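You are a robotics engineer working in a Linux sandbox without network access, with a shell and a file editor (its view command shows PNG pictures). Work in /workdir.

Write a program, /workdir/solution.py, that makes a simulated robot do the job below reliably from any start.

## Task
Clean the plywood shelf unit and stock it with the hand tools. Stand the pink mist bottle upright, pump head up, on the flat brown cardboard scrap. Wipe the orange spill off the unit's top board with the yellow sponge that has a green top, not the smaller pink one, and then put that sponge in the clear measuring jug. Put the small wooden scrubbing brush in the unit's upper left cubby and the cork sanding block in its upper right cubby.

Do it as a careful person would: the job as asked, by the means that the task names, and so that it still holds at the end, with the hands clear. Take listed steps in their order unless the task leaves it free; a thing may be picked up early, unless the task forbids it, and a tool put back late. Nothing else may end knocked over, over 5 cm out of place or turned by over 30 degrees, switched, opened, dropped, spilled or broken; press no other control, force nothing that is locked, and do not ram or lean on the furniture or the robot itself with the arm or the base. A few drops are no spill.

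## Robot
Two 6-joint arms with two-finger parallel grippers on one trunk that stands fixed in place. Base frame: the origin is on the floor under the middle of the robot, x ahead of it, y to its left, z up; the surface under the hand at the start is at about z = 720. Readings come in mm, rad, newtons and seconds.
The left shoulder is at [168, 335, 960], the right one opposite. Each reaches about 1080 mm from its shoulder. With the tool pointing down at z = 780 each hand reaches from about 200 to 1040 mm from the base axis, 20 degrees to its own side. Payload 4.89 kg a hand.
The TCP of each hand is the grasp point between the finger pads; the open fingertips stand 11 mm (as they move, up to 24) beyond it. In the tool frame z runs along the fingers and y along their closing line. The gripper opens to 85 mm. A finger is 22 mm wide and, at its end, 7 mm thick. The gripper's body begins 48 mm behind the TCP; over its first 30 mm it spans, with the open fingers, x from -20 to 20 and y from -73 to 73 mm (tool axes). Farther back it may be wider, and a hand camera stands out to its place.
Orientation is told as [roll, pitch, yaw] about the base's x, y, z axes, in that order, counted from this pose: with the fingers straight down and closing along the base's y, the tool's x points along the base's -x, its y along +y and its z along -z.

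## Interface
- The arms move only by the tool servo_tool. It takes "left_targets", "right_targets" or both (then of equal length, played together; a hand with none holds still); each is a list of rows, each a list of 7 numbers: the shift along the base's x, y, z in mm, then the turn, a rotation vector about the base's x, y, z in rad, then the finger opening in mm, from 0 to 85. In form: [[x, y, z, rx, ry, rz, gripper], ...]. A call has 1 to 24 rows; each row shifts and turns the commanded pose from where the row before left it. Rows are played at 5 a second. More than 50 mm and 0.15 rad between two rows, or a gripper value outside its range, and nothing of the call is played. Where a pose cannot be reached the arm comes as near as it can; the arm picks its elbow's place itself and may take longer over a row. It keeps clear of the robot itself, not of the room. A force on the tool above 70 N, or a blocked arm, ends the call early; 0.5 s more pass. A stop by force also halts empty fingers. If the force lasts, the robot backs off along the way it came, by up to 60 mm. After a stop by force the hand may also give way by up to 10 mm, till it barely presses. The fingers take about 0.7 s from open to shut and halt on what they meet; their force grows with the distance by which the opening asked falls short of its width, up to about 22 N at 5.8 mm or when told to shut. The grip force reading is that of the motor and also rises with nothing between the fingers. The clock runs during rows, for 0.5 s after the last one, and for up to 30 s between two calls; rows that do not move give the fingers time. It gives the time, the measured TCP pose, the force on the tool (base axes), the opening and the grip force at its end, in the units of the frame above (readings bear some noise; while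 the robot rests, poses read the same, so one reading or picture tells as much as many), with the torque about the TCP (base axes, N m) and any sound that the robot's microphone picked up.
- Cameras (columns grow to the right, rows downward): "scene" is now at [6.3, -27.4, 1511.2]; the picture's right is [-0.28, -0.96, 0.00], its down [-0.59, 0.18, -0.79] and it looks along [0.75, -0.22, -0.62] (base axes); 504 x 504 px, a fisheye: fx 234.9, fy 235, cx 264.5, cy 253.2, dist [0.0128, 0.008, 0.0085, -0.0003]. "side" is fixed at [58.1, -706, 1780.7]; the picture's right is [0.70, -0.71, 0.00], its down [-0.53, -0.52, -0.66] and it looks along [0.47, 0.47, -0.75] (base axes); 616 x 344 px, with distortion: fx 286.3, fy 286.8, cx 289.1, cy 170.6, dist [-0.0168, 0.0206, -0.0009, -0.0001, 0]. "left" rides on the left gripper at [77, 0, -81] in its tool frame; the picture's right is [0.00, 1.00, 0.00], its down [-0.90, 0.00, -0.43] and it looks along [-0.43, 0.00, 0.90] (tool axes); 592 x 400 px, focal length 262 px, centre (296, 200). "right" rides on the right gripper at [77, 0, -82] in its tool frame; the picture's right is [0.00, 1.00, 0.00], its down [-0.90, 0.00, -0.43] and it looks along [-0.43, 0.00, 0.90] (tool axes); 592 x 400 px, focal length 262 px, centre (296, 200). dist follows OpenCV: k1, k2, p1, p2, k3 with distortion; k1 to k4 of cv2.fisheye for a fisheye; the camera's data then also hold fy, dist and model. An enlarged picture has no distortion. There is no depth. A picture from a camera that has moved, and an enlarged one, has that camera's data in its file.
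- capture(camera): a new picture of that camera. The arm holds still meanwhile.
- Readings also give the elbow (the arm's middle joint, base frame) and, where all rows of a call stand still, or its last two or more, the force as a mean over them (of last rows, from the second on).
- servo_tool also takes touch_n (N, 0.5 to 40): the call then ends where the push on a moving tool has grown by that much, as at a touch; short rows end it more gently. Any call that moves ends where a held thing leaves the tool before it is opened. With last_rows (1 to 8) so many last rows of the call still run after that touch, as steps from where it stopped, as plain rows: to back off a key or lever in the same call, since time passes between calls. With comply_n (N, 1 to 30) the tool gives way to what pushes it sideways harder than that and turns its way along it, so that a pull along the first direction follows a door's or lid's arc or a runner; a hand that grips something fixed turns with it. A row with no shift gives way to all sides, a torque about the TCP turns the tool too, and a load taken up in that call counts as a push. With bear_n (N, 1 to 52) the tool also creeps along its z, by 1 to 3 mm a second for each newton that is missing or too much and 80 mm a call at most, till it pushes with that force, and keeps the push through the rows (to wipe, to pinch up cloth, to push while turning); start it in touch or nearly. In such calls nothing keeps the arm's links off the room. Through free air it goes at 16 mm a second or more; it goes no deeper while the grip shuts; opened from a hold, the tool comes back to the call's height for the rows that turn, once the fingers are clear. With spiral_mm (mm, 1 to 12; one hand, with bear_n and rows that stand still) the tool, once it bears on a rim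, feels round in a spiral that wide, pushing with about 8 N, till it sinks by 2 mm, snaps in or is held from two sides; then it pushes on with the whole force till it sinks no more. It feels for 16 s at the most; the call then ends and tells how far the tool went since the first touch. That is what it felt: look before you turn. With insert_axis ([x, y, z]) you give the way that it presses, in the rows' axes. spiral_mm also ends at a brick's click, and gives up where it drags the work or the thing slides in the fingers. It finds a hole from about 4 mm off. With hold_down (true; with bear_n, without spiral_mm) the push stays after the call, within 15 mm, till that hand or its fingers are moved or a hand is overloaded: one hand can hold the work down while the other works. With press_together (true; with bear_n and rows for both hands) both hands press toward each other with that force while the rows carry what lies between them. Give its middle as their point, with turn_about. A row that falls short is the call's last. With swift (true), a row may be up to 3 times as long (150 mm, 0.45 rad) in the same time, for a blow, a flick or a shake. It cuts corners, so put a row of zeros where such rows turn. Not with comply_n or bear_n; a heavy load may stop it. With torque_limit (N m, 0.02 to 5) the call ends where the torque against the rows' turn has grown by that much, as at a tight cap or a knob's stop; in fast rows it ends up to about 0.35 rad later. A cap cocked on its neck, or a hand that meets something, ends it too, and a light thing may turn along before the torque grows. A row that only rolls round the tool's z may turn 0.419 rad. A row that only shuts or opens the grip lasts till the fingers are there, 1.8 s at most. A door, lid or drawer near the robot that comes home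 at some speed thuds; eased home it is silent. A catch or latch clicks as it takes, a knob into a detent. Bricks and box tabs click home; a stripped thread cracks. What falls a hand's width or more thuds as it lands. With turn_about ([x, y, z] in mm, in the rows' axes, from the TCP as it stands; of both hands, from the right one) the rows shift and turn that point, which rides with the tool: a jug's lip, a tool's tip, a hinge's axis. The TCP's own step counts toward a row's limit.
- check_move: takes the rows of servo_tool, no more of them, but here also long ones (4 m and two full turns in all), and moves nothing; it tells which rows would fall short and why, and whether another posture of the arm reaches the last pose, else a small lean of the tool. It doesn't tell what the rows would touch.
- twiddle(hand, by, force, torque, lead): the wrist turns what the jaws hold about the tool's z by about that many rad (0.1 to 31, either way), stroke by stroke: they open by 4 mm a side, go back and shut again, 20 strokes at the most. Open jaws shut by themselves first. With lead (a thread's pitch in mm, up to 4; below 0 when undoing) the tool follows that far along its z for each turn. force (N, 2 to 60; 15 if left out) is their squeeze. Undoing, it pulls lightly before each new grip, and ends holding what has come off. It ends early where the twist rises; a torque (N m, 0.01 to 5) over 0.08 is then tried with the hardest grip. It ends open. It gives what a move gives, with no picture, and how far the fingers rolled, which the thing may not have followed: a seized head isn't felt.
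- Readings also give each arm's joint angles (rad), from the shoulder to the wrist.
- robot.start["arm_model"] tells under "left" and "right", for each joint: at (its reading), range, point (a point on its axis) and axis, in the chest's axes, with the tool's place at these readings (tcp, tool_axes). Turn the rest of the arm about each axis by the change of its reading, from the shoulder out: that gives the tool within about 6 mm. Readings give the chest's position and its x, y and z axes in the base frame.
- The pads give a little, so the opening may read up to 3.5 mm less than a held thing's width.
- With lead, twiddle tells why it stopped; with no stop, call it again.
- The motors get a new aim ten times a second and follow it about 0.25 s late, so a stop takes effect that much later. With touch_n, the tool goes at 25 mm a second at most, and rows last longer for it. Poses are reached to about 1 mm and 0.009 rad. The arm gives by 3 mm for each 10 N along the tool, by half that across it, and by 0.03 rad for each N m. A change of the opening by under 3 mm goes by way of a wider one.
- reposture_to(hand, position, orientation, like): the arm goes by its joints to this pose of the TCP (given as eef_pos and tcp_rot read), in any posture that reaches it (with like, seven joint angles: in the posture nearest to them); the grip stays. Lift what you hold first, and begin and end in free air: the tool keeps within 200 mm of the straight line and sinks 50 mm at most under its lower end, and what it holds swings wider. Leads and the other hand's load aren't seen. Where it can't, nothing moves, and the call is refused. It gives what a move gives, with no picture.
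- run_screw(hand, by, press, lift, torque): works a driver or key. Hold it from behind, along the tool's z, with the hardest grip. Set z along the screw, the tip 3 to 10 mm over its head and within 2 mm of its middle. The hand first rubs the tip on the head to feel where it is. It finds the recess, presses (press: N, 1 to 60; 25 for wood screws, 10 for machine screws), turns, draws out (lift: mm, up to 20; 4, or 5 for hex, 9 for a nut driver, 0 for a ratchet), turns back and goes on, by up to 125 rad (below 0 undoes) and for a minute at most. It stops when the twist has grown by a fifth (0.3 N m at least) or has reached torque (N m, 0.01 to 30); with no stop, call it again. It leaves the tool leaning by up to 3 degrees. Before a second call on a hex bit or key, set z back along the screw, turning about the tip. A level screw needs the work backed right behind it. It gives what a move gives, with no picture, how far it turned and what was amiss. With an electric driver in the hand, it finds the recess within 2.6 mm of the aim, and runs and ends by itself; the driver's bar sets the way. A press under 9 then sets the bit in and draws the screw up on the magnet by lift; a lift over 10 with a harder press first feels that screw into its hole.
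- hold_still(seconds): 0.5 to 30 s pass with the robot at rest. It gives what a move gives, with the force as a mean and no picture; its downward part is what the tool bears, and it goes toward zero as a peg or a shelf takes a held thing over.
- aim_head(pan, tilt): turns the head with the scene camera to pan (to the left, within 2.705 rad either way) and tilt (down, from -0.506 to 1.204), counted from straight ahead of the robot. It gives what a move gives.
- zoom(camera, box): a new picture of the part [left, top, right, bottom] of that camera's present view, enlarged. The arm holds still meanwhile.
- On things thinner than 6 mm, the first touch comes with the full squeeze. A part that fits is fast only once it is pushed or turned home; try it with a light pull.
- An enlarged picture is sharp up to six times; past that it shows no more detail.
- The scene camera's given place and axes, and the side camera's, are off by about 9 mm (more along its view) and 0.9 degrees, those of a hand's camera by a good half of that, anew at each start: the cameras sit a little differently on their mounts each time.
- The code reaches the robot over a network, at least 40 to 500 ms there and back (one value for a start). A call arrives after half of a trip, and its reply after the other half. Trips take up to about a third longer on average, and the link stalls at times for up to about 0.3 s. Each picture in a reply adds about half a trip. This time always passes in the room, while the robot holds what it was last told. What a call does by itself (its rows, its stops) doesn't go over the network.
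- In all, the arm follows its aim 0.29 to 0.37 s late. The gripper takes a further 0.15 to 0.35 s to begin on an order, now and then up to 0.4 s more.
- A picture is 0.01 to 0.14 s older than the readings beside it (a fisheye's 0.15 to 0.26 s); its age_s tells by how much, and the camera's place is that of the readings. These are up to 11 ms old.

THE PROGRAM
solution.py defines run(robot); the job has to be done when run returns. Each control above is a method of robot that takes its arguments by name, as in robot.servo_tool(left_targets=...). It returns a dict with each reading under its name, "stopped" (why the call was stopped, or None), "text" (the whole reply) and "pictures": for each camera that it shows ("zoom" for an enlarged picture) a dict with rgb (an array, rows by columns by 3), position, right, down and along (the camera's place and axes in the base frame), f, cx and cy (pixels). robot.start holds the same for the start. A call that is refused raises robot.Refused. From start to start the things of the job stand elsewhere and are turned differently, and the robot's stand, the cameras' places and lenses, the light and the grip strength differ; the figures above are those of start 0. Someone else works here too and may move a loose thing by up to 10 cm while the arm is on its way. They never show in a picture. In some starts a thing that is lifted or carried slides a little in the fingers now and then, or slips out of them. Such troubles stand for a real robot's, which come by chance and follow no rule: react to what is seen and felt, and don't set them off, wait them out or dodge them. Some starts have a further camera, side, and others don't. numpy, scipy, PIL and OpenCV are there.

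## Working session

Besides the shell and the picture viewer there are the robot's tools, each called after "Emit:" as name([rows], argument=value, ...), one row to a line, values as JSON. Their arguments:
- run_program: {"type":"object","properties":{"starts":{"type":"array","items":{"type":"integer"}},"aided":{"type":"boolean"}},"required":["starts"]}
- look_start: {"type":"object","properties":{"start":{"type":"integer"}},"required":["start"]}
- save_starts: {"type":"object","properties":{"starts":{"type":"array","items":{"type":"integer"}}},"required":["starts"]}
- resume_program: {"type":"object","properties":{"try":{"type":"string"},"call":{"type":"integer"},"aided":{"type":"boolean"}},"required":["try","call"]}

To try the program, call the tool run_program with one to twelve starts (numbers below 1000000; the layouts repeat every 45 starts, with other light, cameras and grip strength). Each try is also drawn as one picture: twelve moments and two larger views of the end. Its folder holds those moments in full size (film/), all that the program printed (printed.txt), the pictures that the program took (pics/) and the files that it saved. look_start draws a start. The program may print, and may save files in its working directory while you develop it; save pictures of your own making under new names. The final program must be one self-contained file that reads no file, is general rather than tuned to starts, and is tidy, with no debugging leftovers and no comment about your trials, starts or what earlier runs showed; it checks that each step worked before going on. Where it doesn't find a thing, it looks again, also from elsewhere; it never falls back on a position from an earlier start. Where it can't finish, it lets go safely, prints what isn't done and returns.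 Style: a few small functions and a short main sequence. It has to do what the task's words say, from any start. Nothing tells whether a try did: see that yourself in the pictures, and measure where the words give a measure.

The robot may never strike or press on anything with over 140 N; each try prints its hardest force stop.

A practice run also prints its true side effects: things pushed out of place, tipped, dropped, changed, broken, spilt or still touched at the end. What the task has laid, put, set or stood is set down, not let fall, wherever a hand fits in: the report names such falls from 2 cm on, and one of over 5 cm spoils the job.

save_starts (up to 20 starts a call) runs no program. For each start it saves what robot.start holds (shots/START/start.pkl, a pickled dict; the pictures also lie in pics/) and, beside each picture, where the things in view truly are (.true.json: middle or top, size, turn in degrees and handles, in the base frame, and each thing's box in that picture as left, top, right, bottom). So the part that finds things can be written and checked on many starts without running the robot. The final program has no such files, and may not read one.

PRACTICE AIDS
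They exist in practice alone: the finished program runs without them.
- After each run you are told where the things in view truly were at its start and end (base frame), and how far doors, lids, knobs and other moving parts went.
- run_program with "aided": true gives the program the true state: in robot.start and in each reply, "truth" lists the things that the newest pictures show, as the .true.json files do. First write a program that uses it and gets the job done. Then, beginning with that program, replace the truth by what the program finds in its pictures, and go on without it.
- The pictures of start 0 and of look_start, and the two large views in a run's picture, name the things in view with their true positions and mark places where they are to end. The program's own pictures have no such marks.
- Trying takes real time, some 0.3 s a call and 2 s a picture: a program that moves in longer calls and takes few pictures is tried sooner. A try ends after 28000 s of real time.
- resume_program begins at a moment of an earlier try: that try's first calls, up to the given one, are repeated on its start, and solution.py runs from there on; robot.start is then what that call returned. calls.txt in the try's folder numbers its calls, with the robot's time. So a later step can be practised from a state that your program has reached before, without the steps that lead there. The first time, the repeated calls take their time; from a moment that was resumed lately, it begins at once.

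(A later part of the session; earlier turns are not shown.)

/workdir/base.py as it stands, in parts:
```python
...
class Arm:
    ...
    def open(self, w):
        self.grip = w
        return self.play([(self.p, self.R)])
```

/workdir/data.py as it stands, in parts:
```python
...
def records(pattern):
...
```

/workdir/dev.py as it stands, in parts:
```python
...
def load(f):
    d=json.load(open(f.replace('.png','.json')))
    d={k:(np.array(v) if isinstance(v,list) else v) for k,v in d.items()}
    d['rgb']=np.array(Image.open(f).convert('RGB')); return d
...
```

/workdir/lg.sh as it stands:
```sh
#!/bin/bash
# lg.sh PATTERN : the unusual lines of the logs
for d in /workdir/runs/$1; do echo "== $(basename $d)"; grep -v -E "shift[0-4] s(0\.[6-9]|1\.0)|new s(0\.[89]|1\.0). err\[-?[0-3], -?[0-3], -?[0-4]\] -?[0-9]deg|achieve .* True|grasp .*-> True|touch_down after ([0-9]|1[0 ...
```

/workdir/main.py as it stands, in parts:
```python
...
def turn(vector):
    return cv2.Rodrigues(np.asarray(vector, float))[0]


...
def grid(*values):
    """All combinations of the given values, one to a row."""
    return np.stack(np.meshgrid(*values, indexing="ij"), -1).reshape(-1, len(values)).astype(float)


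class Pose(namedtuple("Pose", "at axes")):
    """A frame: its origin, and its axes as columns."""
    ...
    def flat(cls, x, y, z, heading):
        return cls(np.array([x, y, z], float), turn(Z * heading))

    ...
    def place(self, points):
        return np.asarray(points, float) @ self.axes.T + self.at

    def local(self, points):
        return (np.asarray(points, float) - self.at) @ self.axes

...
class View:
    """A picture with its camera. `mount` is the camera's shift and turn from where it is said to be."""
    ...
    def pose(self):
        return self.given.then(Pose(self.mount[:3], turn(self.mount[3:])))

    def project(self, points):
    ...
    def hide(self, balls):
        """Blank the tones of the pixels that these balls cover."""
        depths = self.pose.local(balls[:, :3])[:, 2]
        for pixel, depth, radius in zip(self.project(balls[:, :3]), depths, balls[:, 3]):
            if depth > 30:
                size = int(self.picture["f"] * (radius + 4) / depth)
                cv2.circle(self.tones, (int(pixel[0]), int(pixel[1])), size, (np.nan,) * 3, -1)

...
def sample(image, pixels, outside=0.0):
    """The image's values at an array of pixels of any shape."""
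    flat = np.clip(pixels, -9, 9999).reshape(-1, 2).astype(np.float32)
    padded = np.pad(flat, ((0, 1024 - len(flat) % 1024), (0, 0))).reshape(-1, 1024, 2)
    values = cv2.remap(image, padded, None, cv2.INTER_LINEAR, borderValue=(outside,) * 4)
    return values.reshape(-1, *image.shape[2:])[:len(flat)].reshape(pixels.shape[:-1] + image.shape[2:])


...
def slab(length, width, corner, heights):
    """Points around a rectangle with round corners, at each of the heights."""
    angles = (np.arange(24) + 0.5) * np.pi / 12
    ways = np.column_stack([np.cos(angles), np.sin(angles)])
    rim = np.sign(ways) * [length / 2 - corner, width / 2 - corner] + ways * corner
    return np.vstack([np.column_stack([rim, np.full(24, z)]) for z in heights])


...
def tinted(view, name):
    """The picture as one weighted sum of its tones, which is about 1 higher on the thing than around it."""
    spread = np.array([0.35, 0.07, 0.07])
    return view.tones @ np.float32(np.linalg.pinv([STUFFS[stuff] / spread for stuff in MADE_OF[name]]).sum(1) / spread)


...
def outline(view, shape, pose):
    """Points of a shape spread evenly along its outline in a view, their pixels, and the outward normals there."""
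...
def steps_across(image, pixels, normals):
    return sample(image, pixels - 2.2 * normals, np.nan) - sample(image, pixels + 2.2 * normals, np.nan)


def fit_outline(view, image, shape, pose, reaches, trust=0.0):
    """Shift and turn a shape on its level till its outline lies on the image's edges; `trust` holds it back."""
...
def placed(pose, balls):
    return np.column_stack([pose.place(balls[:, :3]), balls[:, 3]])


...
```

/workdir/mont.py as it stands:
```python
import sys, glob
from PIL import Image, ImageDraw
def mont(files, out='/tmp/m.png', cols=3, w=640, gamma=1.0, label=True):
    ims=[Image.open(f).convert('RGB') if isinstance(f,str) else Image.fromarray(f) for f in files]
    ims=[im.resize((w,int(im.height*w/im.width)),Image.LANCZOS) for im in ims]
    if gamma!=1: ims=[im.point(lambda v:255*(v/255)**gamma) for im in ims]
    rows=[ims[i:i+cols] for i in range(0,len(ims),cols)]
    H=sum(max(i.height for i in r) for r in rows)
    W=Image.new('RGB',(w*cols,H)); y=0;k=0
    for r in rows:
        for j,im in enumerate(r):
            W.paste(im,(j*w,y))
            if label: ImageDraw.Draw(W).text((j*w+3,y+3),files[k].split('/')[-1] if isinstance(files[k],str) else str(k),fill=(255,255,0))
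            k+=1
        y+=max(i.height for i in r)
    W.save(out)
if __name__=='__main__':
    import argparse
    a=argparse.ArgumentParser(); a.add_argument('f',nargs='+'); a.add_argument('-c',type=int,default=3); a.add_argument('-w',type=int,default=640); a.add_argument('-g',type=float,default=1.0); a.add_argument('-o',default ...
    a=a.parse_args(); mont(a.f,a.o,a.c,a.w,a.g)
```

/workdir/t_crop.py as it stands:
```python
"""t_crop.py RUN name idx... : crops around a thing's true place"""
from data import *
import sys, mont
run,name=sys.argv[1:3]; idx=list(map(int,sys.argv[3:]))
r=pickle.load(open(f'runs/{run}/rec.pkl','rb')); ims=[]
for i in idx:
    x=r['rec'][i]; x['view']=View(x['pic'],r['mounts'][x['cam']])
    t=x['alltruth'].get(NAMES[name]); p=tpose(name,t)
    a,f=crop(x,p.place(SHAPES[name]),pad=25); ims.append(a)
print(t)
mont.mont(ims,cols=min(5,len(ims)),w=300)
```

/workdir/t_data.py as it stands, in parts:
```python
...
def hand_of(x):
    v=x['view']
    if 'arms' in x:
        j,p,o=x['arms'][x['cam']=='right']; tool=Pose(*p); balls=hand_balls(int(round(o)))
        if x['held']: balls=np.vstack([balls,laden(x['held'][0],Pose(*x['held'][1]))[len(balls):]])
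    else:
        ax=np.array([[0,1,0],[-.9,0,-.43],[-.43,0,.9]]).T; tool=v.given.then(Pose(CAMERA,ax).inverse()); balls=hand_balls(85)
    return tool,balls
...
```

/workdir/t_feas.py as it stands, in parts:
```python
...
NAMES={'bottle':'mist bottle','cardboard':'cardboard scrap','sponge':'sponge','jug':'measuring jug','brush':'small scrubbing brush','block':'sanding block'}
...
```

Emit:
run_program(starts=[46,47,48,50,52,54,55,57], aided=true)

```text
start 46: the program ran to its end; ended at 725 s after 277 calls; force stops 0; side effects: none; picture: runs/022_start46/film.png
truly, at the start (base frame, mm): mist bottle middle [969.0, 131.0, 966.0], turned -91.0 degrees; cardboard scrap middle [622.0, 178.0, 722.0], turned -178.0 degrees; sponge middle [498.0, -72.0, 736.0]; measuring jug middle [571.0, -405.0, 792.0], turned -6.0 degrees; small scrubbing brush middle [499.0, 105.0, 737.0], turned -64.0 degrees; upper left cubby top [1040.0, 87.0, 949.0], turned -90.0 degrees; sanding block middle [619.0, -22.0, 735.0], turned 152.0 degrees; upper right cubby top [1040.0, -116.0, 949.0], turned -90.0 degrees
truly, at the end (base frame, mm): mist bottle middle [623.0, 178.0, 778.0], turned -23.0 degrees; cardboard scrap middle [622.0, 178.0, 722.0], turned -177.0 degrees; sponge middle [546.0, -402.0, 771.0]; measuring jug middle [571.0, -405.0, 792.0], turned -6.0 degrees; small scrubbing brush middle [964.0, 88.0, 966.0], turned 0.0 degrees; upper left cubby top [1040.0, 87.0, 949.0], turned -90.0 degrees; sanding block middle [971.0, -107.0, 964.0], turned 180.0 degrees; upper right cubby top [1040.0, -116.0, 949.0], turned -90.0 degrees
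truly, parts that move: mist button slides from 0 (shut) to 5 (open) mm: -0 at the start, -0 to -0 on the way, -0 at the end; plywood drawer slides from 0 (shut) to 190 (open) mm: 0 at the start, 0 to 0 on the way, 0 at the end; spray cleaner trigger turns from 0 (shut) to 20 (open) degrees: -0 at the start, -0 to -0 on the way, -0 at the end
71 Trouble: the left arm didn't arrive (stopped in row 13 (left hand): the held thing left the tool; the commanded pose is now the measured one)
217 Trouble: the right arm didn't arrive (stopped in row 13 (right hand): the held thing left the tool; the commanded pose is now the measured one)
277 The job is done.

start 47: the program ran to its end; ended at 493 s after 206 calls; force stops 0; side effects: none; picture: runs/022_start47/film.png
truly, at the start (base frame, mm): mist bottle middle [969.0, 131.0, 966.0], turned -91.0 degrees; cardboard scrap middle [725.0, 279.0, 722.0], turned 157.0 degrees; sponge middle [563.0, -127.0, 736.0]; measuring jug middle [534.0, -506.0, 792.0], turned -106.0 degrees; small scrubbing brush middle [620.0, 92.0, 737.0], turned -112.0 degrees; upper left cubby top [1040.0, 87.0, 949.0], turned -90.0 degrees; sanding block middle [415.0, -26.0, 735.0], turned 163.0 degrees; upper right cubby top [1040.0, -116.0, 949.0], turned -90.0 degrees
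truly, at the end (base frame, mm): mist bottle middle [729.0, 278.0, 778.0], turned 78.0 degrees; cardboard scrap middle [725.0, 279.0, 722.0], turned 157.0 degrees; sponge middle [533.0, -489.0, 771.0]; measuring jug middle [534.0, -506.0, 792.0], turned -106.0 degrees; small scrubbing brush middle [963.0, 87.0, 966.0], turned -180.0 degrees; upper left cubby top [1040.0, 87.0, 949.0], turned -90.0 degrees; sanding block middle [971.0, -117.0, 964.0], turned 0.0 degrees; upper right cubby top [1040.0, -116.0, 949.0], turned -90.0 degrees
truly, parts that move: mist button slides from 0 (shut) to 5 (open) mm: -0 at the start, -0 to -0 on the way, -0 at the end; plywood drawer slides from 0 (shut) to 190 (open) mm: 0 at the start, 0 to 0 on the way, 0 at the end; spray cleaner trigger turns from 0 (shut) to 20 (open) degrees: -0 at the start, -0 to -0 on the way, -0 at the end
solution.py:25: RuntimeWarning: invalid value encountered in arccos
  tl=t.get('tilt',0)-np.degrees(np.arccos(-p.axes[2,0] if h.held[0]=='bottle' else p.axes[2,2])) if 'tilt' in t else 0
206 The job is done.

start 48: the program ran to its end; ended at 888 s after 331 calls; force stops 0; side effects: sponge is still touched; picture: runs/022_start48/film.png
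truly, at the start (base frame, mm): mist bottle middle [778.0, -522.0, 966.0], turned -136.0 degrees; cardboard scrap middle [605.0, -69.0, 722.0], turned -146.0 degrees; sponge middle [320.0, -529.0, 736.0]; measuring jug middle [0.0, -692.0, 792.0], turned 145.0 degrees; small scrubbing brush middle [395.0, -252.0, 737.0], turned 134.0 degrees; upper left cubby top [797.0, -603.0, 949.0], turned -135.0 degrees; sanding block middle [430.0, -402.0, 735.0], turned 71.0 degrees; upper right cubby top [653.0, -747.0, 949.0], turned -135.0 degrees
truly, at the end (base frame, mm): mist bottle middle [606.0, -67.0, 778.0], turned 122.0 degrees; cardboard scrap middle [605.0, -69.0, 722.0], turned -146.0 degrees; sponge middle [389.0, -345.0, 738.0]; measuring jug middle [0.0, -692.0, 792.0], turned 145.0 degrees; small scrubbing brush middle [743.0, -547.0, 966.0], turned 135.0 degrees; upper left cubby top [797.0, -603.0, 949.0], turned -135.0 degrees; sanding block middle [604.0, -696.0, 964.0], turned -45.0 degrees; upper right cubby top [653.0, -747.0, 949.0], turned -135.0 degrees; pump head middle [606.0, -67.0, 792.0], turned 122.0 degrees; mist button middle [606.0, -67.0, 860.0], slid to -0.0 (shut 0.0, open 5.0); striped rag middle [629.0, -667.0, 755.0], its own corners [[608.0, -584.0, 731.0], [555.0, -731.0, 739.0], [631.0, -665.0, 739.0], [658.0, -572.0, 739.0]], 27% lying open
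truly, parts that move: mist button slides from 0 (shut) to 5 (open) mm: -0 at the start, -0 to -0 on the way, -0 at the end; spray cleaner trigger turns from 0 (shut) to 20 (open) degrees: -0 at the start, -0 to -0 on the way, -0 at the end; plywood drawer slides from 0 (shut) to 190 (open) mm: 0 at the start, 0 to 0 on the way, 0 at the end
132 Trouble: lowering the sponge into the jug: out of reach
160 Trouble: lowering the sponge into the jug: out of reach
189 Trouble: lowering the sponge into the jug: out of reach
218 Trouble: lowering the sponge into the jug: out of reach
295 Trouble: lowering the sponge into the jug: out of reach
322 Trouble: lowering the sponge into the jug: out of reach
LIMIT

start 50: the program ran to its end; ended at 490 s after 186 calls; force stops 0; side effects: none; picture: runs/022_start50/film.png
truly, at the start (base frame, mm): mist bottle middle [592.0, 1061.0, 966.0], turned -46.0 degrees; cardboard scrap middle [22.0, 887.0, 722.0], turned 69.0 degrees; sponge middle [423.0, 644.0, 736.0]; measuring jug middle [677.0, 225.0, 792.0], turned 79.0 degrees; small scrubbing brush middle [343.0, 573.0, 737.0], turned 141.0 degrees; upper left cubby top [673.0, 1080.0, 949.0], turned -45.0 degrees; sanding block middle [492.0, 538.0, 735.0], turned -117.0 degrees; upper right cubby top [817.0, 936.0, 949.0], turned -45.0 degrees
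truly, at the end (base frame, mm): mist bottle middle [23.0, 888.0, 778.0], turned -176.0 degrees; cardboard scrap middle [22.0, 887.0, 722.0], turned 69.0 degrees; sponge middle [671.0, 212.0, 771.0]; measuring jug middle [677.0, 225.0, 792.0], turned 79.0 degrees; small scrubbing brush middle [619.0, 1024.0, 966.0], turned -135.0 degrees; upper left cubby top [673.0, 1080.0, 949.0], turned -45.0 degrees; sanding block middle [770.0, 889.0, 964.0], turned -135.0 degrees; upper right cubby top [817.0, 936.0, 949.0], turned -45.0 degrees
truly, parts that move: mist button slides from 0 (shut) to 5 (open) mm: -0 at the start, -0 to -0 on the way, -0 at the end; plywood drawer slides from 0 (shut) to 190 (open) mm: 0 at the start, 0 to 0 on the way, 0 at the end; spray cleaner trigger turns from 0 (shut) to 20 (open) degrees: -0 at the start, -0 to -0 on the way, -0 at the end
186 The job is done.

start 52: the program ran to its end; ended at 562 s after 331 calls; force stops 0; side effects: small brush tipped; small scrubbing brush was let fall 4 cm into its place; picture: runs/022_start52/film.png
truly, at the start (base frame, mm): mist bottle middle [769.0, 631.0, 966.0], turned -91.0 degrees; cardboard scrap middle [285.0, 911.0, 722.0], turned 161.0 degrees; sponge middle [459.0, 256.0, 736.0]; measuring jug middle [258.0, 52.0, 792.0], turned 32.0 degrees; small scrubbing brush middle [375.0, 629.0, 737.0], turned -1.0 degrees; upper left cubby top [840.0, 587.0, 949.0], turned -90.0 degrees; sanding block middle [453.0, 439.0, 735.0], turned -31.0 degrees; upper right cubby top [840.0, 384.0, 949.0], turned -90.0 degrees
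truly, at the end (base frame, mm): mist bottle middle [285.0, 914.0, 778.0], turned 155.0 degrees; cardboard scrap middle [285.0, 911.0, 722.0], turned 161.0 degrees; sponge middle [241.0, 50.0, 771.0]; measuring jug middle [258.0, 52.0, 792.0], turned 32.0 degrees; small scrubbing brush middle [394.0, 694.0, 737.0], turned -17.0 degrees; upper left cubby top [840.0, 587.0, 949.0], turned -90.0 degrees; sanding block middle [453.0, 439.0, 735.0], turned -31.0 degrees; upper right cubby top [840.0, 384.0, 949.0], turned -90.0 degrees; mist button middle [285.0, 914.0, 860.0], slid to -0.0 (shut 0.0, open 5.0); pump head middle [285.0, 914.0, 792.0], turned 155.0 degrees
truly, parts that move: mist button slides from 0 (shut) to 5 (open) mm: -0 at the start, -0 to -0 on the way, -0 at the end; plywood drawer slides from 0 (shut) to 190 (open) mm: 0 at the start, 0 to 0 on the way, 0 at the end; spray cleaner trigger turns from 0 (shut) to 20 (open) degrees: -0 at the start, -0 to -0 on the way, -0 at the end
165 Trouble: lifting the brush: stopped in row 10 (left hand): the held thing left the tool; the commanded pose is now the measured one
239 Trouble: the brush couldn't be picked up
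311 Trouble: the brush couldn't be picked up
LIMIT

start 54: the program ran to its end; ended at 612 s after 232 calls; force stops 0; side effects: none; picture: runs/022_start54/film.png
truly, at the start (base frame, mm): mist bottle middle [969.0, 131.0, 966.0], turned -91.0 degrees; cardboard scrap middle [688.0, 177.0, 722.0], turned -179.0 degrees; sponge middle [439.0, -322.0, 736.0]; measuring jug middle [428.0, -520.0, 792.0], turned -120.0 degrees; small scrubbing brush middle [402.0, 90.0, 737.0], turned 1.0 degrees; upper left cubby top [1040.0, 87.0, 949.0], turned -90.0 degrees; sanding block middle [583.0, -5.0, 735.0], turned -134.0 degrees; upper right cubby top [1040.0, -116.0, 949.0], turned -90.0 degrees
truly, at the end (base frame, mm): mist bottle middle [691.0, 175.0, 778.0], turned 69.0 degrees; cardboard scrap middle [688.0, 177.0, 722.0], turned -179.0 degrees; sponge middle [427.0, -505.0, 771.0]; measuring jug middle [428.0, -520.0, 792.0], turned -120.0 degrees; small scrubbing brush middle [961.0, 88.0, 966.0], turned 180.0 degrees; upper left cubby top [1040.0, 87.0, 949.0], turned -90.0 degrees; sanding block middle [973.0, -106.0, 964.0], turned -180.0 degrees; upper right cubby top [1040.0, -116.0, 949.0], turned -90.0 degrees
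truly, parts that move: mist button slides from 0 (shut) to 5 (open) mm: -0 at the start, -0 to -0 on the way, -0 at the end; plywood drawer slides from 0 (shut) to 190 (open) mm: 0 at the start, 0 to 0 on the way, 0 at the end; spray cleaner trigger turns from 0 (shut) to 20 (open) degrees: -0 at the start, -0 to -0 on the way, -0 at the end
232 The job is done.

start 55: the program ran to its end; ended at 756 s after 286 calls; force stops 0; side effects: none; picture: runs/022_start55/film.png
truly, at the start (base frame, mm): mist bottle middle [969.0, 131.0, 966.0], turned -91.0 degrees; cardboard scrap middle [751.0, 265.0, 722.0], turned 95.0 degrees; sponge middle [651.0, -131.0, 736.0]; measuring jug middle [482.0, -518.0, 792.0], turned 142.0 degrees; small scrubbing brush middle [452.0, 23.0, 737.0], turned -133.0 degrees; upper left cubby top [1040.0, 87.0, 949.0], turned -90.0 degrees; sanding block middle [463.0, -162.0, 735.0], turned -60.0 degrees; upper right cubby top [1040.0, -116.0, 949.0], turned -90.0 degrees
truly, at the end (base frame, mm): mist bottle middle [753.0, 264.0, 778.0], turned 77.0 degrees; cardboard scrap middle [751.0, 265.0, 722.0], turned 95.0 degrees; sponge middle [500.0, -531.0, 771.0]; measuring jug middle [482.0, -518.0, 792.0], turned 142.0 degrees; small scrubbing brush middle [959.0, 89.0, 966.0], turned 180.0 degrees; upper left cubby top [1040.0, 87.0, 949.0], turned -90.0 degrees; sanding block middle [968.0, -115.0, 964.0], turned 180.0 degrees; upper right cubby top [1040.0, -116.0, 949.0], turned -90.0 degrees
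truly, parts that move: mist button slides from 0 (shut) to 5 (open) mm: -0 at the start, -0 to -0 on the way, -0 at the end; plywood drawer slides from 0 (shut) to 190 (open) mm: 0 at the start, 0 to 0 on the way, 0 at the end; spray cleaner trigger turns from 0 (shut) to 20 (open) degrees: -0 at the start, -0 to -0 on the way, -0 at the end
182 Trouble: the left arm didn't arrive (stopped in row 14 (left hand): the held thing left the tool; the commanded pose is now the measured one)
200 Trouble: the left arm didn't arrive (stopped in row 12 (left hand): the held thing left the tool; the commanded pose is now the measured one)
286 The job is done.

start 57: the program ran to its end; ended at 654 s after 271 calls; force stops 0; side effects: none; picture: runs/022_start57/film.png
truly, at the start (base frame, mm): mist bottle middle [919.0, 181.0, 966.0], turned -91.0 degrees; cardboard scrap middle [524.0, 238.0, 722.0], turned -72.0 degrees; sponge middle [433.0, -268.0, 736.0]; measuring jug middle [398.0, -503.0, 792.0], turned 53.0 degrees; small scrubbing brush middle [577.0, 122.0, 737.0], turned 128.0 degrees; upper left cubby top [990.0, 137.0, 949.0], turned -90.0 degrees; sanding block middle [417.0, -36.0, 735.0], turned 17.0 degrees; upper right cubby top [990.0, -66.0, 949.0], turned -90.0 degrees
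truly, at the end (base frame, mm): mist bottle middle [526.0, 240.0, 778.0], turned 70.0 degrees; cardboard scrap middle [524.0, 238.0, 722.0], turned -72.0 degrees; sponge middle [384.0, -511.0, 771.0]; measuring jug middle [398.0, -503.0, 792.0], turned 53.0 degrees; small scrubbing brush middle [913.0, 138.0, 966.0], turned -180.0 degrees; upper left cubby top [990.0, 137.0, 949.0], turned -90.0 degrees; sanding block middle [920.0, -66.0, 964.0], turned -180.0 degrees; upper right cubby top [990.0, -66.0, 949.0], turned -90.0 degrees
truly, parts that move: mist button slides from 0 (shut) to 5 (open) mm: -0 at the start, -0 to -0 on the way, -0 at the end; plywood drawer slides from 0 (shut) to 190 (open) mm: 0 at the start, 0 to 0 on the way, 0 at the end; spray cleaner trigger turns from 0 (shut) to 20 (open) degrees: -0 at the start, -0 to -0 on the way, -0 at the end
143 Trouble: the left arm didn't arrive (stopped in row 11 (left hand): the held thing left the tool; the commanded pose is now the measured one)
182 Trouble: bringing the brush to its place: stopped in row 3 (right hand): the held thing left the tool; the commanded pose is now the measured one
271 The job is done.
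```

```bash
cd /workdir; ./lg.sh '022*' 120 24
```

```text
== 022_start46
 35  71s locate #5 jug new s0.85 err[-2, 3, 0] -59deg tilt0
 71 160s    INHAND bottle [111, 99, -307] tilt+23 z737
 71 160s     heard: thud / stopped in row 13 (left hand): the held thing left the tool; the commanded pose is now the me
 71 160s PRINT Trouble: the left arm didn't arrive (stopped in row 13 (left hand): the held thing left the tool; the com
 77 169s locate #14 bottle new s0.81 err[6, -1, 0] 11deg tilt90
 89 202s    INHAND bottle [-5, 0, -7] tilt+6 z907
126 303s locate #25 sponge shift5 s1.00 err[0, 1, 0] 0deg tilt
132 323s    INHAND sponge [0, 0, -11] tilt+0 z909
137 338s    INHAND sponge [0, 0, -9] tilt+0 z738
150 376s    INHAND sponge [4, 0, -6] tilt+0 z899
161 419s    INHAND sponge [5, 0, -7] tilt+0 z1208
217 578s    INHAND block [-96, 74, -280] tilt-1 z735
217 578s     heard: thud / stopped in row 13 (right hand): the held thing left the tool; the commanded pose is now the m
217 578s PRINT Trouble: the right arm didn't arrive (stopped in row 13 (right hand): the held thing left the tool; the c
== 022_start47
 92 195s locate #17 sponge shift5 s0.98 err[0, 0, 0] 0deg tilt
 98 212s    INHAND sponge [5, 0, -9] tilt+0 z895
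104 226s    INHAND sponge [5, -1, -6] tilt+0 z1135
110 255s    INHAND sponge [5, 0, -10] tilt+0 z1204
159 383s locate #30 block shift5 s0.97 err[-3, 1, 0] 0deg tilt0
164 396s    TRUTH block [415.0, -26.0, 735.0] -> [414.0, -23.0, 735.0] 0
== 022_start48
 33  61s locate #5 jug new s0.75 err[2, 1, 0] -6deg tilt0
 93 206s    INHAND sponge [1, 0, -11] tilt+0 z906
 98 221s    INHAND sponge [1, 0, -8] tilt+0 z738
110 251s    INHAND sponge [4, 0, -9] tilt+0 z894
116 264s    INHAND sponge [4, 0, -6] tilt+0 z1134
122 293s    INHAND sponge [4, 1, -10] tilt+0 z1206
132 323s     right hand out of reach, approached as far as the arm can: row 21 (row 21: the arm would meet the robot's b
132 323s PRINT Trouble: lowering the sponge into the jug: out of reach
154 381s    INHAND sponge [4, 0, -8] tilt+0 z896
160 406s     right hand out of reach, approached as far as the arm can: row 22 (row 22: the arm would meet the robot's b
160 406s PRINT Trouble: lowering the sponge into the jug: out of reach
182 464s    INHAND sponge [4, 1, -11] tilt+0 z892
189 492s     right hand out of reach, approached as far as the arm can: row 22 (row 22: the arm would meet the robot's b
189 492s PRINT Trouble: lowering the sponge into the jug: out of reach
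211 550s    INHAND sponge [4, 0, -9] tilt+0 z893
218 578s     right hand out of reach, approached as far as the arm can: row 22 (row 22: the arm would meet the robot's b
218 578s PRINT Trouble: lowering the sponge into the jug: out of reach
229 609s achieve put_sponge_in_jug False
235 622s locate #45 brush  s0.30 none
289 766s    INHAND sponge [5, 0, -10] tilt+0 z894
295 790s     right hand out of reach, approached as far as the arm can: row 22 (row 22: the arm would meet the robot's b
295 790s PRINT Trouble: lowering the sponge into the jug: out of reach
316 841s    INHAND sponge [5, 1, -10] tilt+0 z893
322 864s     right hand out of reach, approached as far as the arm can: row 22 (row 22: the arm would meet the robot's b
== 022_start50
 92 226s    INHAND sponge [4, 0, -10] tilt+0 z895
103 268s    INHAND sponge [5, -1, -6] tilt+0 z1135
104 270s    INHAND sponge [4, 0, -10] tilt+0 z1205
== 022_start52
125 263s    INHAND sponge [7, 0, -9] tilt+0 z894
132 281s    INHAND sponge [7, -1, -5] tilt+0 z1134
138 310s    INHAND sponge [7, 1, -9] tilt+0 z1208
165 371s    INHAND brush [19, 64, -109] tilt+180 z737
165 371s     stopped in row 10 (left hand): the held thing left the tool; the commanded pose is now the measured one 
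165 371s PRINT Trouble: lifting the brush: stopped in row 10 (left hand): the held thing left the tool; the commanded po
172 382s locate #37 brush new s1.00 err[-9, -1, 0] 0deg tilt180
176 388s locate #38 brush  s0.10 none
176 388s grasp brush left lean50 -> False 54mm 0N
179 391s locate #39 brush new s1.00 err[-9, 0, 0] 0deg tilt180
183 396s locate #40 brush  s0.14 none
183 396s grasp brush left lean50 -> False 54mm 0N
186 399s locate #41 brush new s1.00 err[-8, 0, 0] 0deg tilt180
190 404s locate #42 brush  s0.15 none
190 404s grasp brush left lean50 -> False 54mm 0N
193 407s locate #43 brush new s1.00 err[-8, 0, 0] 0deg tilt180
197 411s locate #44 brush  s0.16 none
197 411s grasp brush left lean50 -> False 54mm 0N
200 414s locate #45 brush new s1.00 err[-9, 1, 0] 0deg tilt180
204 419s locate #46 brush  s0.17 none
204 419s grasp brush left lean50 -> False 54mm 0N
207 422s locate #47 brush new s1.00 err[-9, 0, 0] 0deg tilt180
211 427s locate #48 brush  s0.15 none
211 427s grasp brush left lean50 -> False 54mm 0N
== 022_start54
 35  70s locate #5 jug new s0.87 err[0, 1, 0] 13deg tilt0
 97 234s    INHAND sponge [7, 0, -8] tilt+0 z896
104 255s    INHAND sponge [7, 0, -4] tilt+0 z1135
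110 283s    INHAND sponge [7, 0, -9] tilt+0 z1207
128 338s green_in_jug #24 False
212 565s green_in_jug #41 False
== 022_start55
 98 235s    INHAND sponge [-1, 0, -11] tilt+0 z910
154 415s    INHAND sponge [8, -1, -13] tilt+0 z890
182 492s    INHAND brush [11, 6, -269] tilt-0 z737
182 492s     heard: thud / stopped in row 14 (left hand): the held thing left the tool; the commanded pose is now the me
182 492s PRINT Trouble: the left arm didn't arrive (stopped in row 14 (left hand): the held thing left the tool; the com
198 526s    INHAND brush [0, 0, -14] tilt+1 z916
200 531s    INHAND brush [18, 36, -173] tilt-0 z737
200 531s     heard: thud / stopped in row 12 (left hand): the held thing left the tool; the commanded pose is now the me
200 531s PRINT Trouble: the left arm didn't arrive (stopped in row 12 (left hand): the held thing left the tool; the com
== 022_start57
 98 217s    INHAND sponge [4, 1, -9] tilt+0 z894
110 260s    INHAND sponge [3, 0, -10] tilt+0 z1205
141 346s    INHAND brush [-1, 0, -15] tilt+1 z910
143 350s    INHAND brush [-10, 33, -176] tilt-0 z737
143 350s     heard: thud / stopped in row 11 (left hand): the held thing left the tool; the commanded pose is now the me
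143 350s PRINT Trouble: the left arm didn't arrive (stopped in row 11 (left hand): the held thing left the tool; the com
182 440s    INHAND brush [-70, 0, -266] tilt-0 z737
182 440s     heard: thud / stopped in row 3 (right hand): the held thing left the tool; the commanded pose is now the me
182 440s PRINT Trouble: bringing the brush to its place: stopped in row 3 (right hand): the held thing left the tool; th
```

```bash
cd /workdir; OMP_NUM_THREADS=1 python -W ignore t_crop.py 022_start52 brush 37 38 39 40; cp /tmp/m.png /tmp/m1.png; OMP_NUM_THREADS=1 python -W ignore - <<'EOF'
from data import *
import mont
ims=[]
for x in records('022_start5[04]'):
    if x.get('tag')=='pre74' or x['id'] in ('022/54:24','022/54:25'): ims.append(x['pic']['rgb'])
x=[x for x in records('022_start48')][45]; ims.append(x['pic']['rgb'])
x=[x for x in records('022_start46')][5]; ims.append(x['pic']['rgb'])
mont.mont(ims,cols=3,w=500)
a=np.vstack([np.pad(cv2.imread('/tmp/m1.png'),((0,0),(0,300),(0,0))),cv2.imread('/tmp/m.png')]); cv2.imwrite('/tmp/m.png',a)
EOF
```

```text
{'name': 'small scrubbing brush', 'centre': [394.0, 694.0, 737.0], 'size': [95.0, 36.0, 34.0], 'yaw': -17.0, 'tilt': 180, 'foot_top_z': [720.0, 754.0]}
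```

View /tmp/m.png

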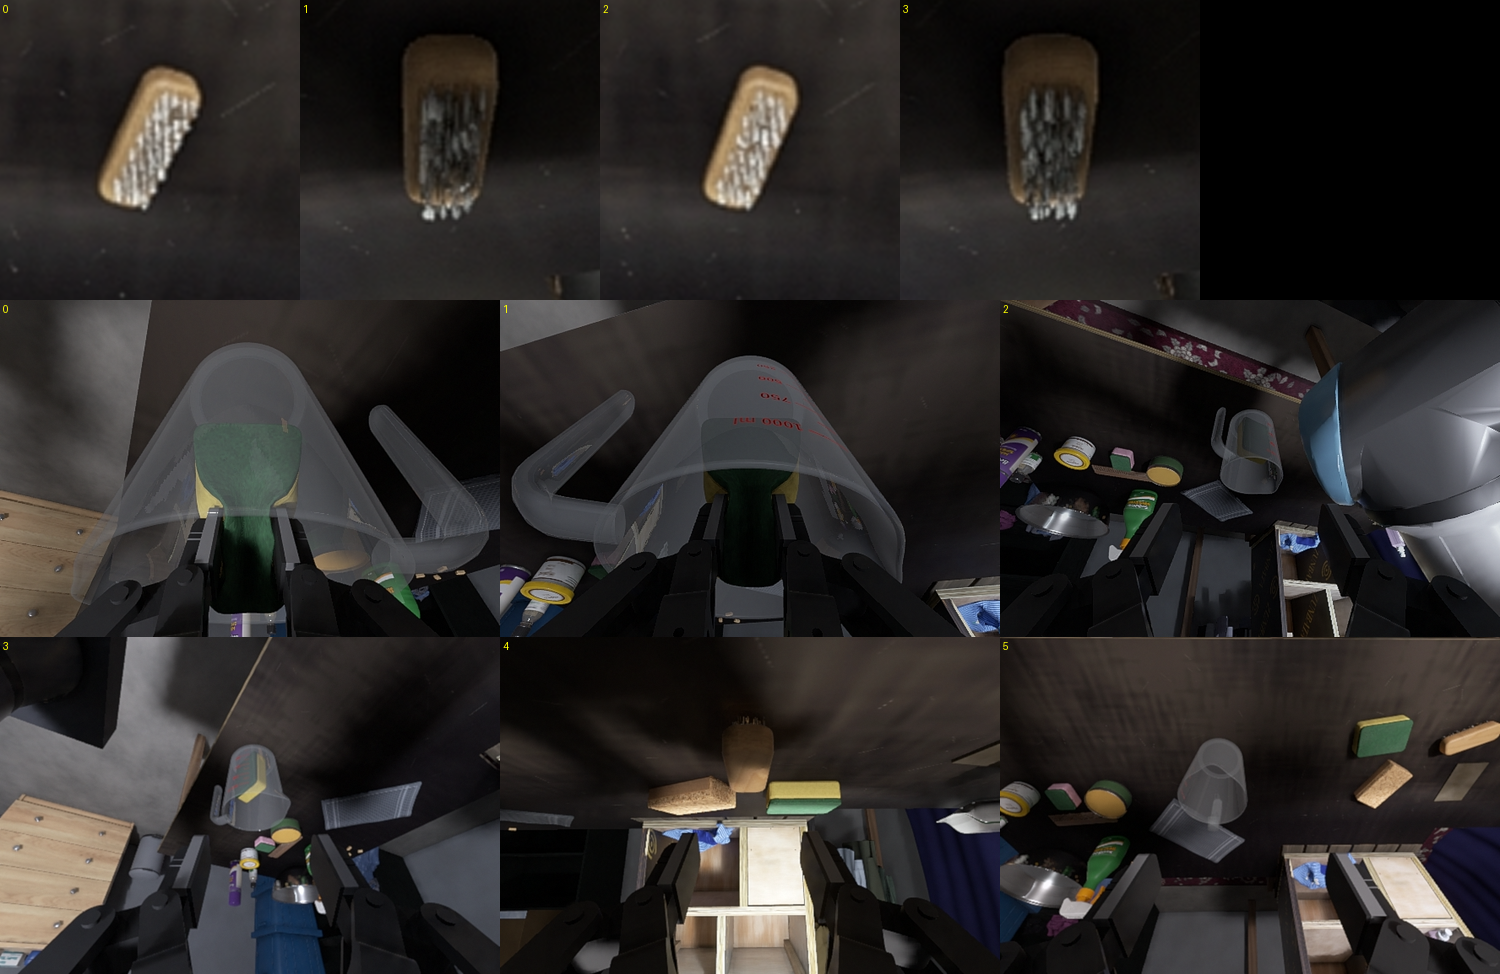

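```bash
cd /workdir
cat > t_brush.py <<'EOF'
from data import *
from t_data import hand_of
import sys
def brush_views(pats):
    for pat in pats:
        for x in records(pat):
            t=x['truth'].get(NAMES['brush'])
            if not t or (x.get('held') and x['held'][0]=='brush') or x.get('tag','').startswith('pre'): continue
            x.setdefault('held',None); tool,balls=hand_of(x); x['view'].hide(placed(tool,balls))
            p=Pose.flat(*t['centre'],np.radians(t['yaw'])); _,px,_=outline(x['view'],SHAPES['brush'],p)
            if np.isfinite(sample(x['view'].tones,px,np.nan)).mean()<.9 or np.linalg.norm(p.at-x['view'].pose.at)>720 or x['view'].pose.local(p.at)[2]<60: continue
            yield dict(id=x['id'],view=x['view'],pose=p,tilt=t['tilt'],pic=x['pic'],unit=x['unit'])
if __name__=='__main__':
    out=[]; seen=set()
    for x in brush_views(['018*','02*']):
        key=(x['id'].split(':')[0],*(x['view'].pose.at/25).round(),*(x['pose'].at/10).round())
        if key in seen: continue
        seen.add(key); out.append(dict(id=x['id'],pic=x['pic'],mount=x['view'].mount,nan=np.packbits(np.isnan(x['view'].tones[...,0])),pose=tuple(x['pose']),tilt=x['tilt'],unit=tuple(x['unit'])))
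    pickle.dump(out,open('/tmp/brush.pkl','wb')); print(len(out),[ (x['id'],x['tilt']) for x in out if x['tilt']>20])
EOF
OMP_NUM_THREADS=1 python -W ignore t_brush.py
```

```text
216 [('020/45:76', 90), ('020/45:77', 90), ('020/45:78', 90), ('020/45:80', 90), ('020/45:81', 90), ('020/45:82', 90), ('020/45:84', 90), ('020/45:87', 90), ('020/45:90', 90), ('020/45:114', 90), ('020/45:172', 90), ('022/52:37', 180), ('022/52:38', 180), ('022/52:39', 180), ('022/52:41', 180), ('022/52:44', 180)]
```

```bash
cd /workdir; cat > t_att.py <<'EOF'
from data import *
D=pickle.load(open('/tmp/brush.pkl','rb'))
def views():
    for d in D:
        v=View(d['pic'],d['mount']); v.tones[np.unpackbits(d['nan'])[:v.grey.size].reshape(v.grey.shape)>0]=np.nan
        yield d,v,Pose(*d['pose'])
XS=np.arange(-32,33,8)
PATCHES=[(grid(XS,[-11,0,11],[16]),Z,1),(grid(XS,[-8,0,8],[-16]),-Z,0)]
for s in (1,-1): PATCHES+=[(grid(XS,[17.5*s],[3,8,13]),s*Y,1),(grid(XS,[12*s],[-7,-10,-14]),s*Y-.6*Z,0)]
def labels(view,pose):
    eye=pose.local(view.pose.at); eye/=np.linalg.norm(eye)
    around=np.nanmedian(sample(view.tones,view.project(pose.place(slab(140,80,40,[0]))),np.nan),axis=0)
    T=np.nan_to_num(sample(view.tones,view.project(pose.place([p for p,_,_ in PATCHES])),np.nan)-around)
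    w=np.array([max(0,n@eye) for _,n,_ in PATCHES]); wood=np.array([k for _,_,k in PATCHES])
    tan=T[...,1]+T[...,2]
    y=np.clip(tan/max(np.percentile(tan[w>0],85),.15)*2.5-.6,0,1)
    white=np.clip(np.abs(T[...,0])/.5,0,1) if pose.axes[2,2]<.7 else 1
    m=np.where(wood[:,None],y,(1-y)*(.4+.6*white)).mean(1)
    return m@w/w.sum()
def edges(view,image,pose):
    _,px,n=outline(view,SHAPES['brush'],pose); s=steps_across(image,px,n)
    return np.clip(s[np.isfinite(s)]/.5,0,1).mean()
if __name__=='__main__':
  M=[]
  for d,v,p in views():
    im=tinted(v,'brush'); p0=fit_outline(v,im,SHAPES['brush'],p,(12,6,3)); sc=[];ps=[]
    for k in range(4):
        q=fit_outline(v,im,SHAPES['brush'],Pose(p0.at,p0.axes@turn(X*k*np.pi/2)),(12,6,3),.2); ps.append(q)
        sc.append((labels(v,q),edges(v,im,q)))
    sc=np.array(sc); tot=sc[:,0]+.5*sc[:,1]
    if d['tilt']>20 or tot[0]-tot[1:].max()<.12: print(d['id'],d['tilt'],'far%.0f'%np.linalg.norm(p.at-v.pose.at),'z%.0f'%p.at[2],sc[:,0].round(2),sc[:,1].round(2),tot.argmax(),'m%.2f'%(np.sort(tot)[-1]-np.sort(tot)[-2]),'e%.0f'%np.linalg.norm(ps[tot.argmax()].at-p.at))
    else: M.append(tot[0]-tot[1:].max())
  print(len(M),np.percentile(M,[10,50]))
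EOF
OMP_NUM_THREADS=1 python -W ignore t_att.py
```

```text
018/57:3 0 far540 z737 [0.71 0.21 0.55 0.75] [1.   0.99 0.96 0.96] 3 m0.01 e10
018/57:4 0 far664 z737 [0.72 0.21 0.25 0.79] [0.99 0.99 0.37 0.94] 3 m0.05 e11
018/60:4 0 far604 z737 [0.92 0.83 0.27 0.34] [0.99 0.99 0.93 0.97] 0 m0.08 e1
020/45:15 0 far509 z737 [0.89 0.3  0.14 0.9 ] [0.87 0.85 0.32 0.83] 0 m0.01 e4
020/45:30 0 far395 z737 [0.93 0.36 0.31 0.86] [0.98 0.93 0.88 0.98] 0 m0.07 e1
020/45:31 0 far309 z737 [0.92 0.34 0.2  0.91] [0.94 0.88 0.29 0.92] 0 m0.02 e1
020/45:76 90 far511 z738 [0.42 0.38 0.15 0.97] [0.86 0.47 0.87 0.75] 3 m0.50 e1
020/45:77 90 far303 z738 [0.63 0.05 0.43 0.97] [0.68 0.28 0.53 0.95] 3 m0.48 e2
020/45:78 90 far203 z738 [0.64 0.13 0.41 1.  ] [0.44 0.2  0.46 0.8 ] 3 m0.54 e2
020/45:80 90 far249 z967 [0.67 0.06 0.36 0.82] [0.52 0.08 0.44 0.99] 3 m0.38 e1
020/45:81 90 far262 z967 [0.64 0.02 0.35 0.82] [0.52 0.11 0.49 1.  ] 3 m0.42 e2
020/45:82 90 far694 z967 [0.64 0.03 0.37 0.76] [0.42 0.04 0.41 0.95] 3 m0.38 e3
020/45:84 90 far252 z967 [0.67 0.   0.38 0.8 ] [0.52 0.03 0.45 0.99] 3 m0.36 e2
020/45:87 90 far335 z967 [0.45 0.16 0.49 0.98] [0.58 0.13 0.08 0.61] 3 m0.54 e2
020/45:90 90 far517 z967 [0.63 0.   0.29 0.83] [0.45 0.04 0.35 0.98] 3 m0.47 e4
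020/45:114 90 far328 z967 [0.46 0.2  0.51 0.92] [0.58 0.19 0.17 0.61] 3 m0.48 e2
020/45:172 90 far282 z967 [0.67 0.   0.4  0.84] [0.33 0.04 0.36 0.85] 3 m0.43 e1
021/47:56 0 far504 z737 [0.92 0.84 0.28 0.34] [1. 1. 1. 1.] 0 m0.08 e0
021/47:57 0 far553 z737 [0.92 0.9  0.3  0.32] [1. 1. 1. 1.] 0 m0.02 e1
021/49:26 0 far343 z966 [0.49 0.25 0.51 0.71] [0.4  0.26 0.07 0.28] 3 m0.16 e5
021/53:15 0 far517 z737 [0.91 0.3  0.12 0.94] [1.   0.98 0.16 0.97] 3 m0.02 e13
021/53:16 0 far422 z737 [0.88 0.3  0.14 0.94] [0.9  0.74 0.12 0.73] 0 m0.02 e3
022/47:34 0 far309 z966 [0.66 0.61 0.22 0.48] [0.6  0.49 0.11 0.22] 0 m0.11 e3
022/48:22 0 far381 z737 [0.96 0.85 0.3  0.38] [0.97 0.98 0.88 0.98] 0 m0.11 e0
022/48:54 0 far346 z966 [0.46 0.71 0.47 0.25] [0.42 0.3  0.08 0.09] 1 m0.19 e3
022/50:18 0 far257 z737 [0.92 0.89 0.35 0.35] [0.96 0.94 0.82 0.9 ] 0 m0.04 e1
022/50:34 0 far342 z966 [0.47 0.7  0.47 0.19] [0.38 0.28 0.08 0.07] 1 m0.18 e4
022/52:37 180 far534 z737 [0.5  0.68 0.62 0.09] [1.   0.65 1.   0.62] 2 m0.12 e2
022/52:38 180 far324 z737 [0.53 0.46 0.55 0.43] [0.86 0.41 0.49 0.36] 0 m0.16 e16
022/52:39 180 far522 z737 [0.53 0.74 0.51 0.13] [1.   0.64 1.   0.6 ] 1 m0.03 e6
022/52:41 180 far522 z737 [0.51 0.69 0.51 0.22] [1.   0.63 1.   0.61] 0 m0.01 e8
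022/52:44 180 far321 z737 [0.31 0.43 0.62 0.33] [0.85 0.46 0.5  0.36] 2 m0.13 e14
184 [0.31477782 0.55402702]
```

```bash
cd /workdir; python - <<'EOF'
s=open('t_att.py').read()
s=s.replace("    y=np.clip(tan/max(np.percentile(tan[w>0],85),.15)*2.5-.6,0,1)\n","""    A=sample(view.tones,view.project(pose.place(grid(np.arange(-44,45,4),np.arange(-16,17,4),[7]))),np.nan)-around
    ref=np.nanpercentile(A[:,1]+A[:,2],90)
    y=np.clip(tan/max(ref,.15)*3.3-1.3,0,1)
    if DBG: print('   ref%.2f'%ref,tan.mean(1).round(2),T[...,0].mean(1).round(2),w.round(1))
""").replace("XS=np","DBG=0\nXS=np")
open('t_att.py','w').write(s)
EOF
OMP_NUM_THREADS=1 python -W ignore t_att.py | grep -v ' 90 far.*z967'
```

```text
018/57:3 0 far540 z737 [0.68 0.23 0.63 0.7 ] [1.   0.99 0.96 0.96] 3 m0.00 e10
018/57:4 0 far664 z737 [0.73 0.25 0.27 0.71] [0.99 0.99 0.37 0.94] 0 m0.05 e1
018/60:4 0 far604 z737 [0.95 0.85 0.27 0.35] [0.99 0.99 0.93 0.97] 0 m0.10 e1
020/45:15 0 far509 z737 [0.91 0.35 0.11 0.86] [0.87 0.85 0.32 0.83] 0 m0.07 e4
020/45:30 0 far395 z737 [0.95 0.38 0.32 0.87] [0.98 0.93 0.88 0.98] 0 m0.08 e1
020/45:31 0 far309 z737 [0.95 0.36 0.17 0.93] [0.94 0.88 0.29 0.92] 0 m0.03 e1
020/45:76 90 far511 z738 [0.42 0.38 0.27 1.  ] [0.86 0.47 0.87 0.75] 3 m0.52 e1
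020/45:77 90 far303 z738 [0.63 0.16 0.43 0.97] [0.68 0.28 0.53 0.95] 3 m0.48 e2
020/45:78 90 far203 z738 [0.64 0.17 0.41 1.  ] [0.44 0.2  0.46 0.8 ] 3 m0.54 e2
020/56:33 0 far486 z737 [0.48 0.34 0.75 0.33] [0.55 0.24 0.44 0.35] 2 m0.21 e0
021/47:56 0 far504 z737 [0.95 0.88 0.3  0.36] [1. 1. 1. 1.] 0 m0.07 e0
021/47:57 0 far553 z737 [0.93 0.9  0.3  0.34] [1. 1. 1. 1.] 0 m0.03 e1
021/49:26 0 far343 z966 [0.46 0.22 0.51 0.73] [0.4  0.26 0.07 0.28] 3 m0.21 e5
021/51:32 0 far324 z966 [0.7  0.43 0.22 0.58] [0.71 0.19 0.15 0.7 ] 0 m0.12 e2
021/53:15 0 far517 z737 [0.97 0.32 0.05 0.95] [1.   0.98 0.16 0.97] 0 m0.03 e2
022/46:46 0 far569 z966 [0.64 0.2  0.25 0.66] [0.42 0.24 0.05 0.28] 0 m0.06 e16
022/47:34 0 far309 z966 [0.64 0.63 0.23 0.47] [0.6  0.49 0.11 0.22] 0 m0.06 e3
022/48:22 0 far381 z737 [0.96 0.86 0.29 0.4 ] [0.97 0.98 0.88 0.98] 0 m0.09 e0
022/48:23 0 far282 z737 [0.96 0.87 0.29 0.42] [0.94 0.92 0.81 0.88] 0 m0.09 e1
022/48:35 0 far283 z737 [0.96 0.87 0.28 0.42] [0.95 0.92 0.81 0.9 ] 0 m0.11 e0
022/48:54 0 far346 z966 [0.46 0.72 0.49 0.23] [0.42 0.3  0.08 0.09] 1 m0.19 e3
022/50:18 0 far257 z737 [0.94 0.91 0.36 0.37] [0.96 0.94 0.82 0.9 ] 0 m0.04 e1
022/50:34 0 far342 z966 [0.39 0.71 0.51 0.17] [0.38 0.28 0.08 0.07] 1 m0.27 e4
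022/52:37 180 far534 z737 [0.49 0.64 0.73 0.09] [1.   0.65 1.   0.62] 2 m0.24 e2
022/52:38 180 far324 z737 [0.2  0.51 0.65 0.36] [0.86 0.41 0.49 0.36] 2 m0.19 e15
022/52:39 180 far522 z737 [0.46 0.7  0.65 0.15] [1.   0.64 1.   0.6 ] 2 m0.14 e2
022/52:41 180 far522 z737 [0.44 0.67 0.66 0.22] [1.   0.63 1.   0.61] 2 m0.18 e2
022/52:44 180 far321 z737 [0.1  0.45 0.76 0.28] [0.85 0.46 0.5  0.36] 2 m0.32 e14
180 [0.2876812  0.54991243]
```

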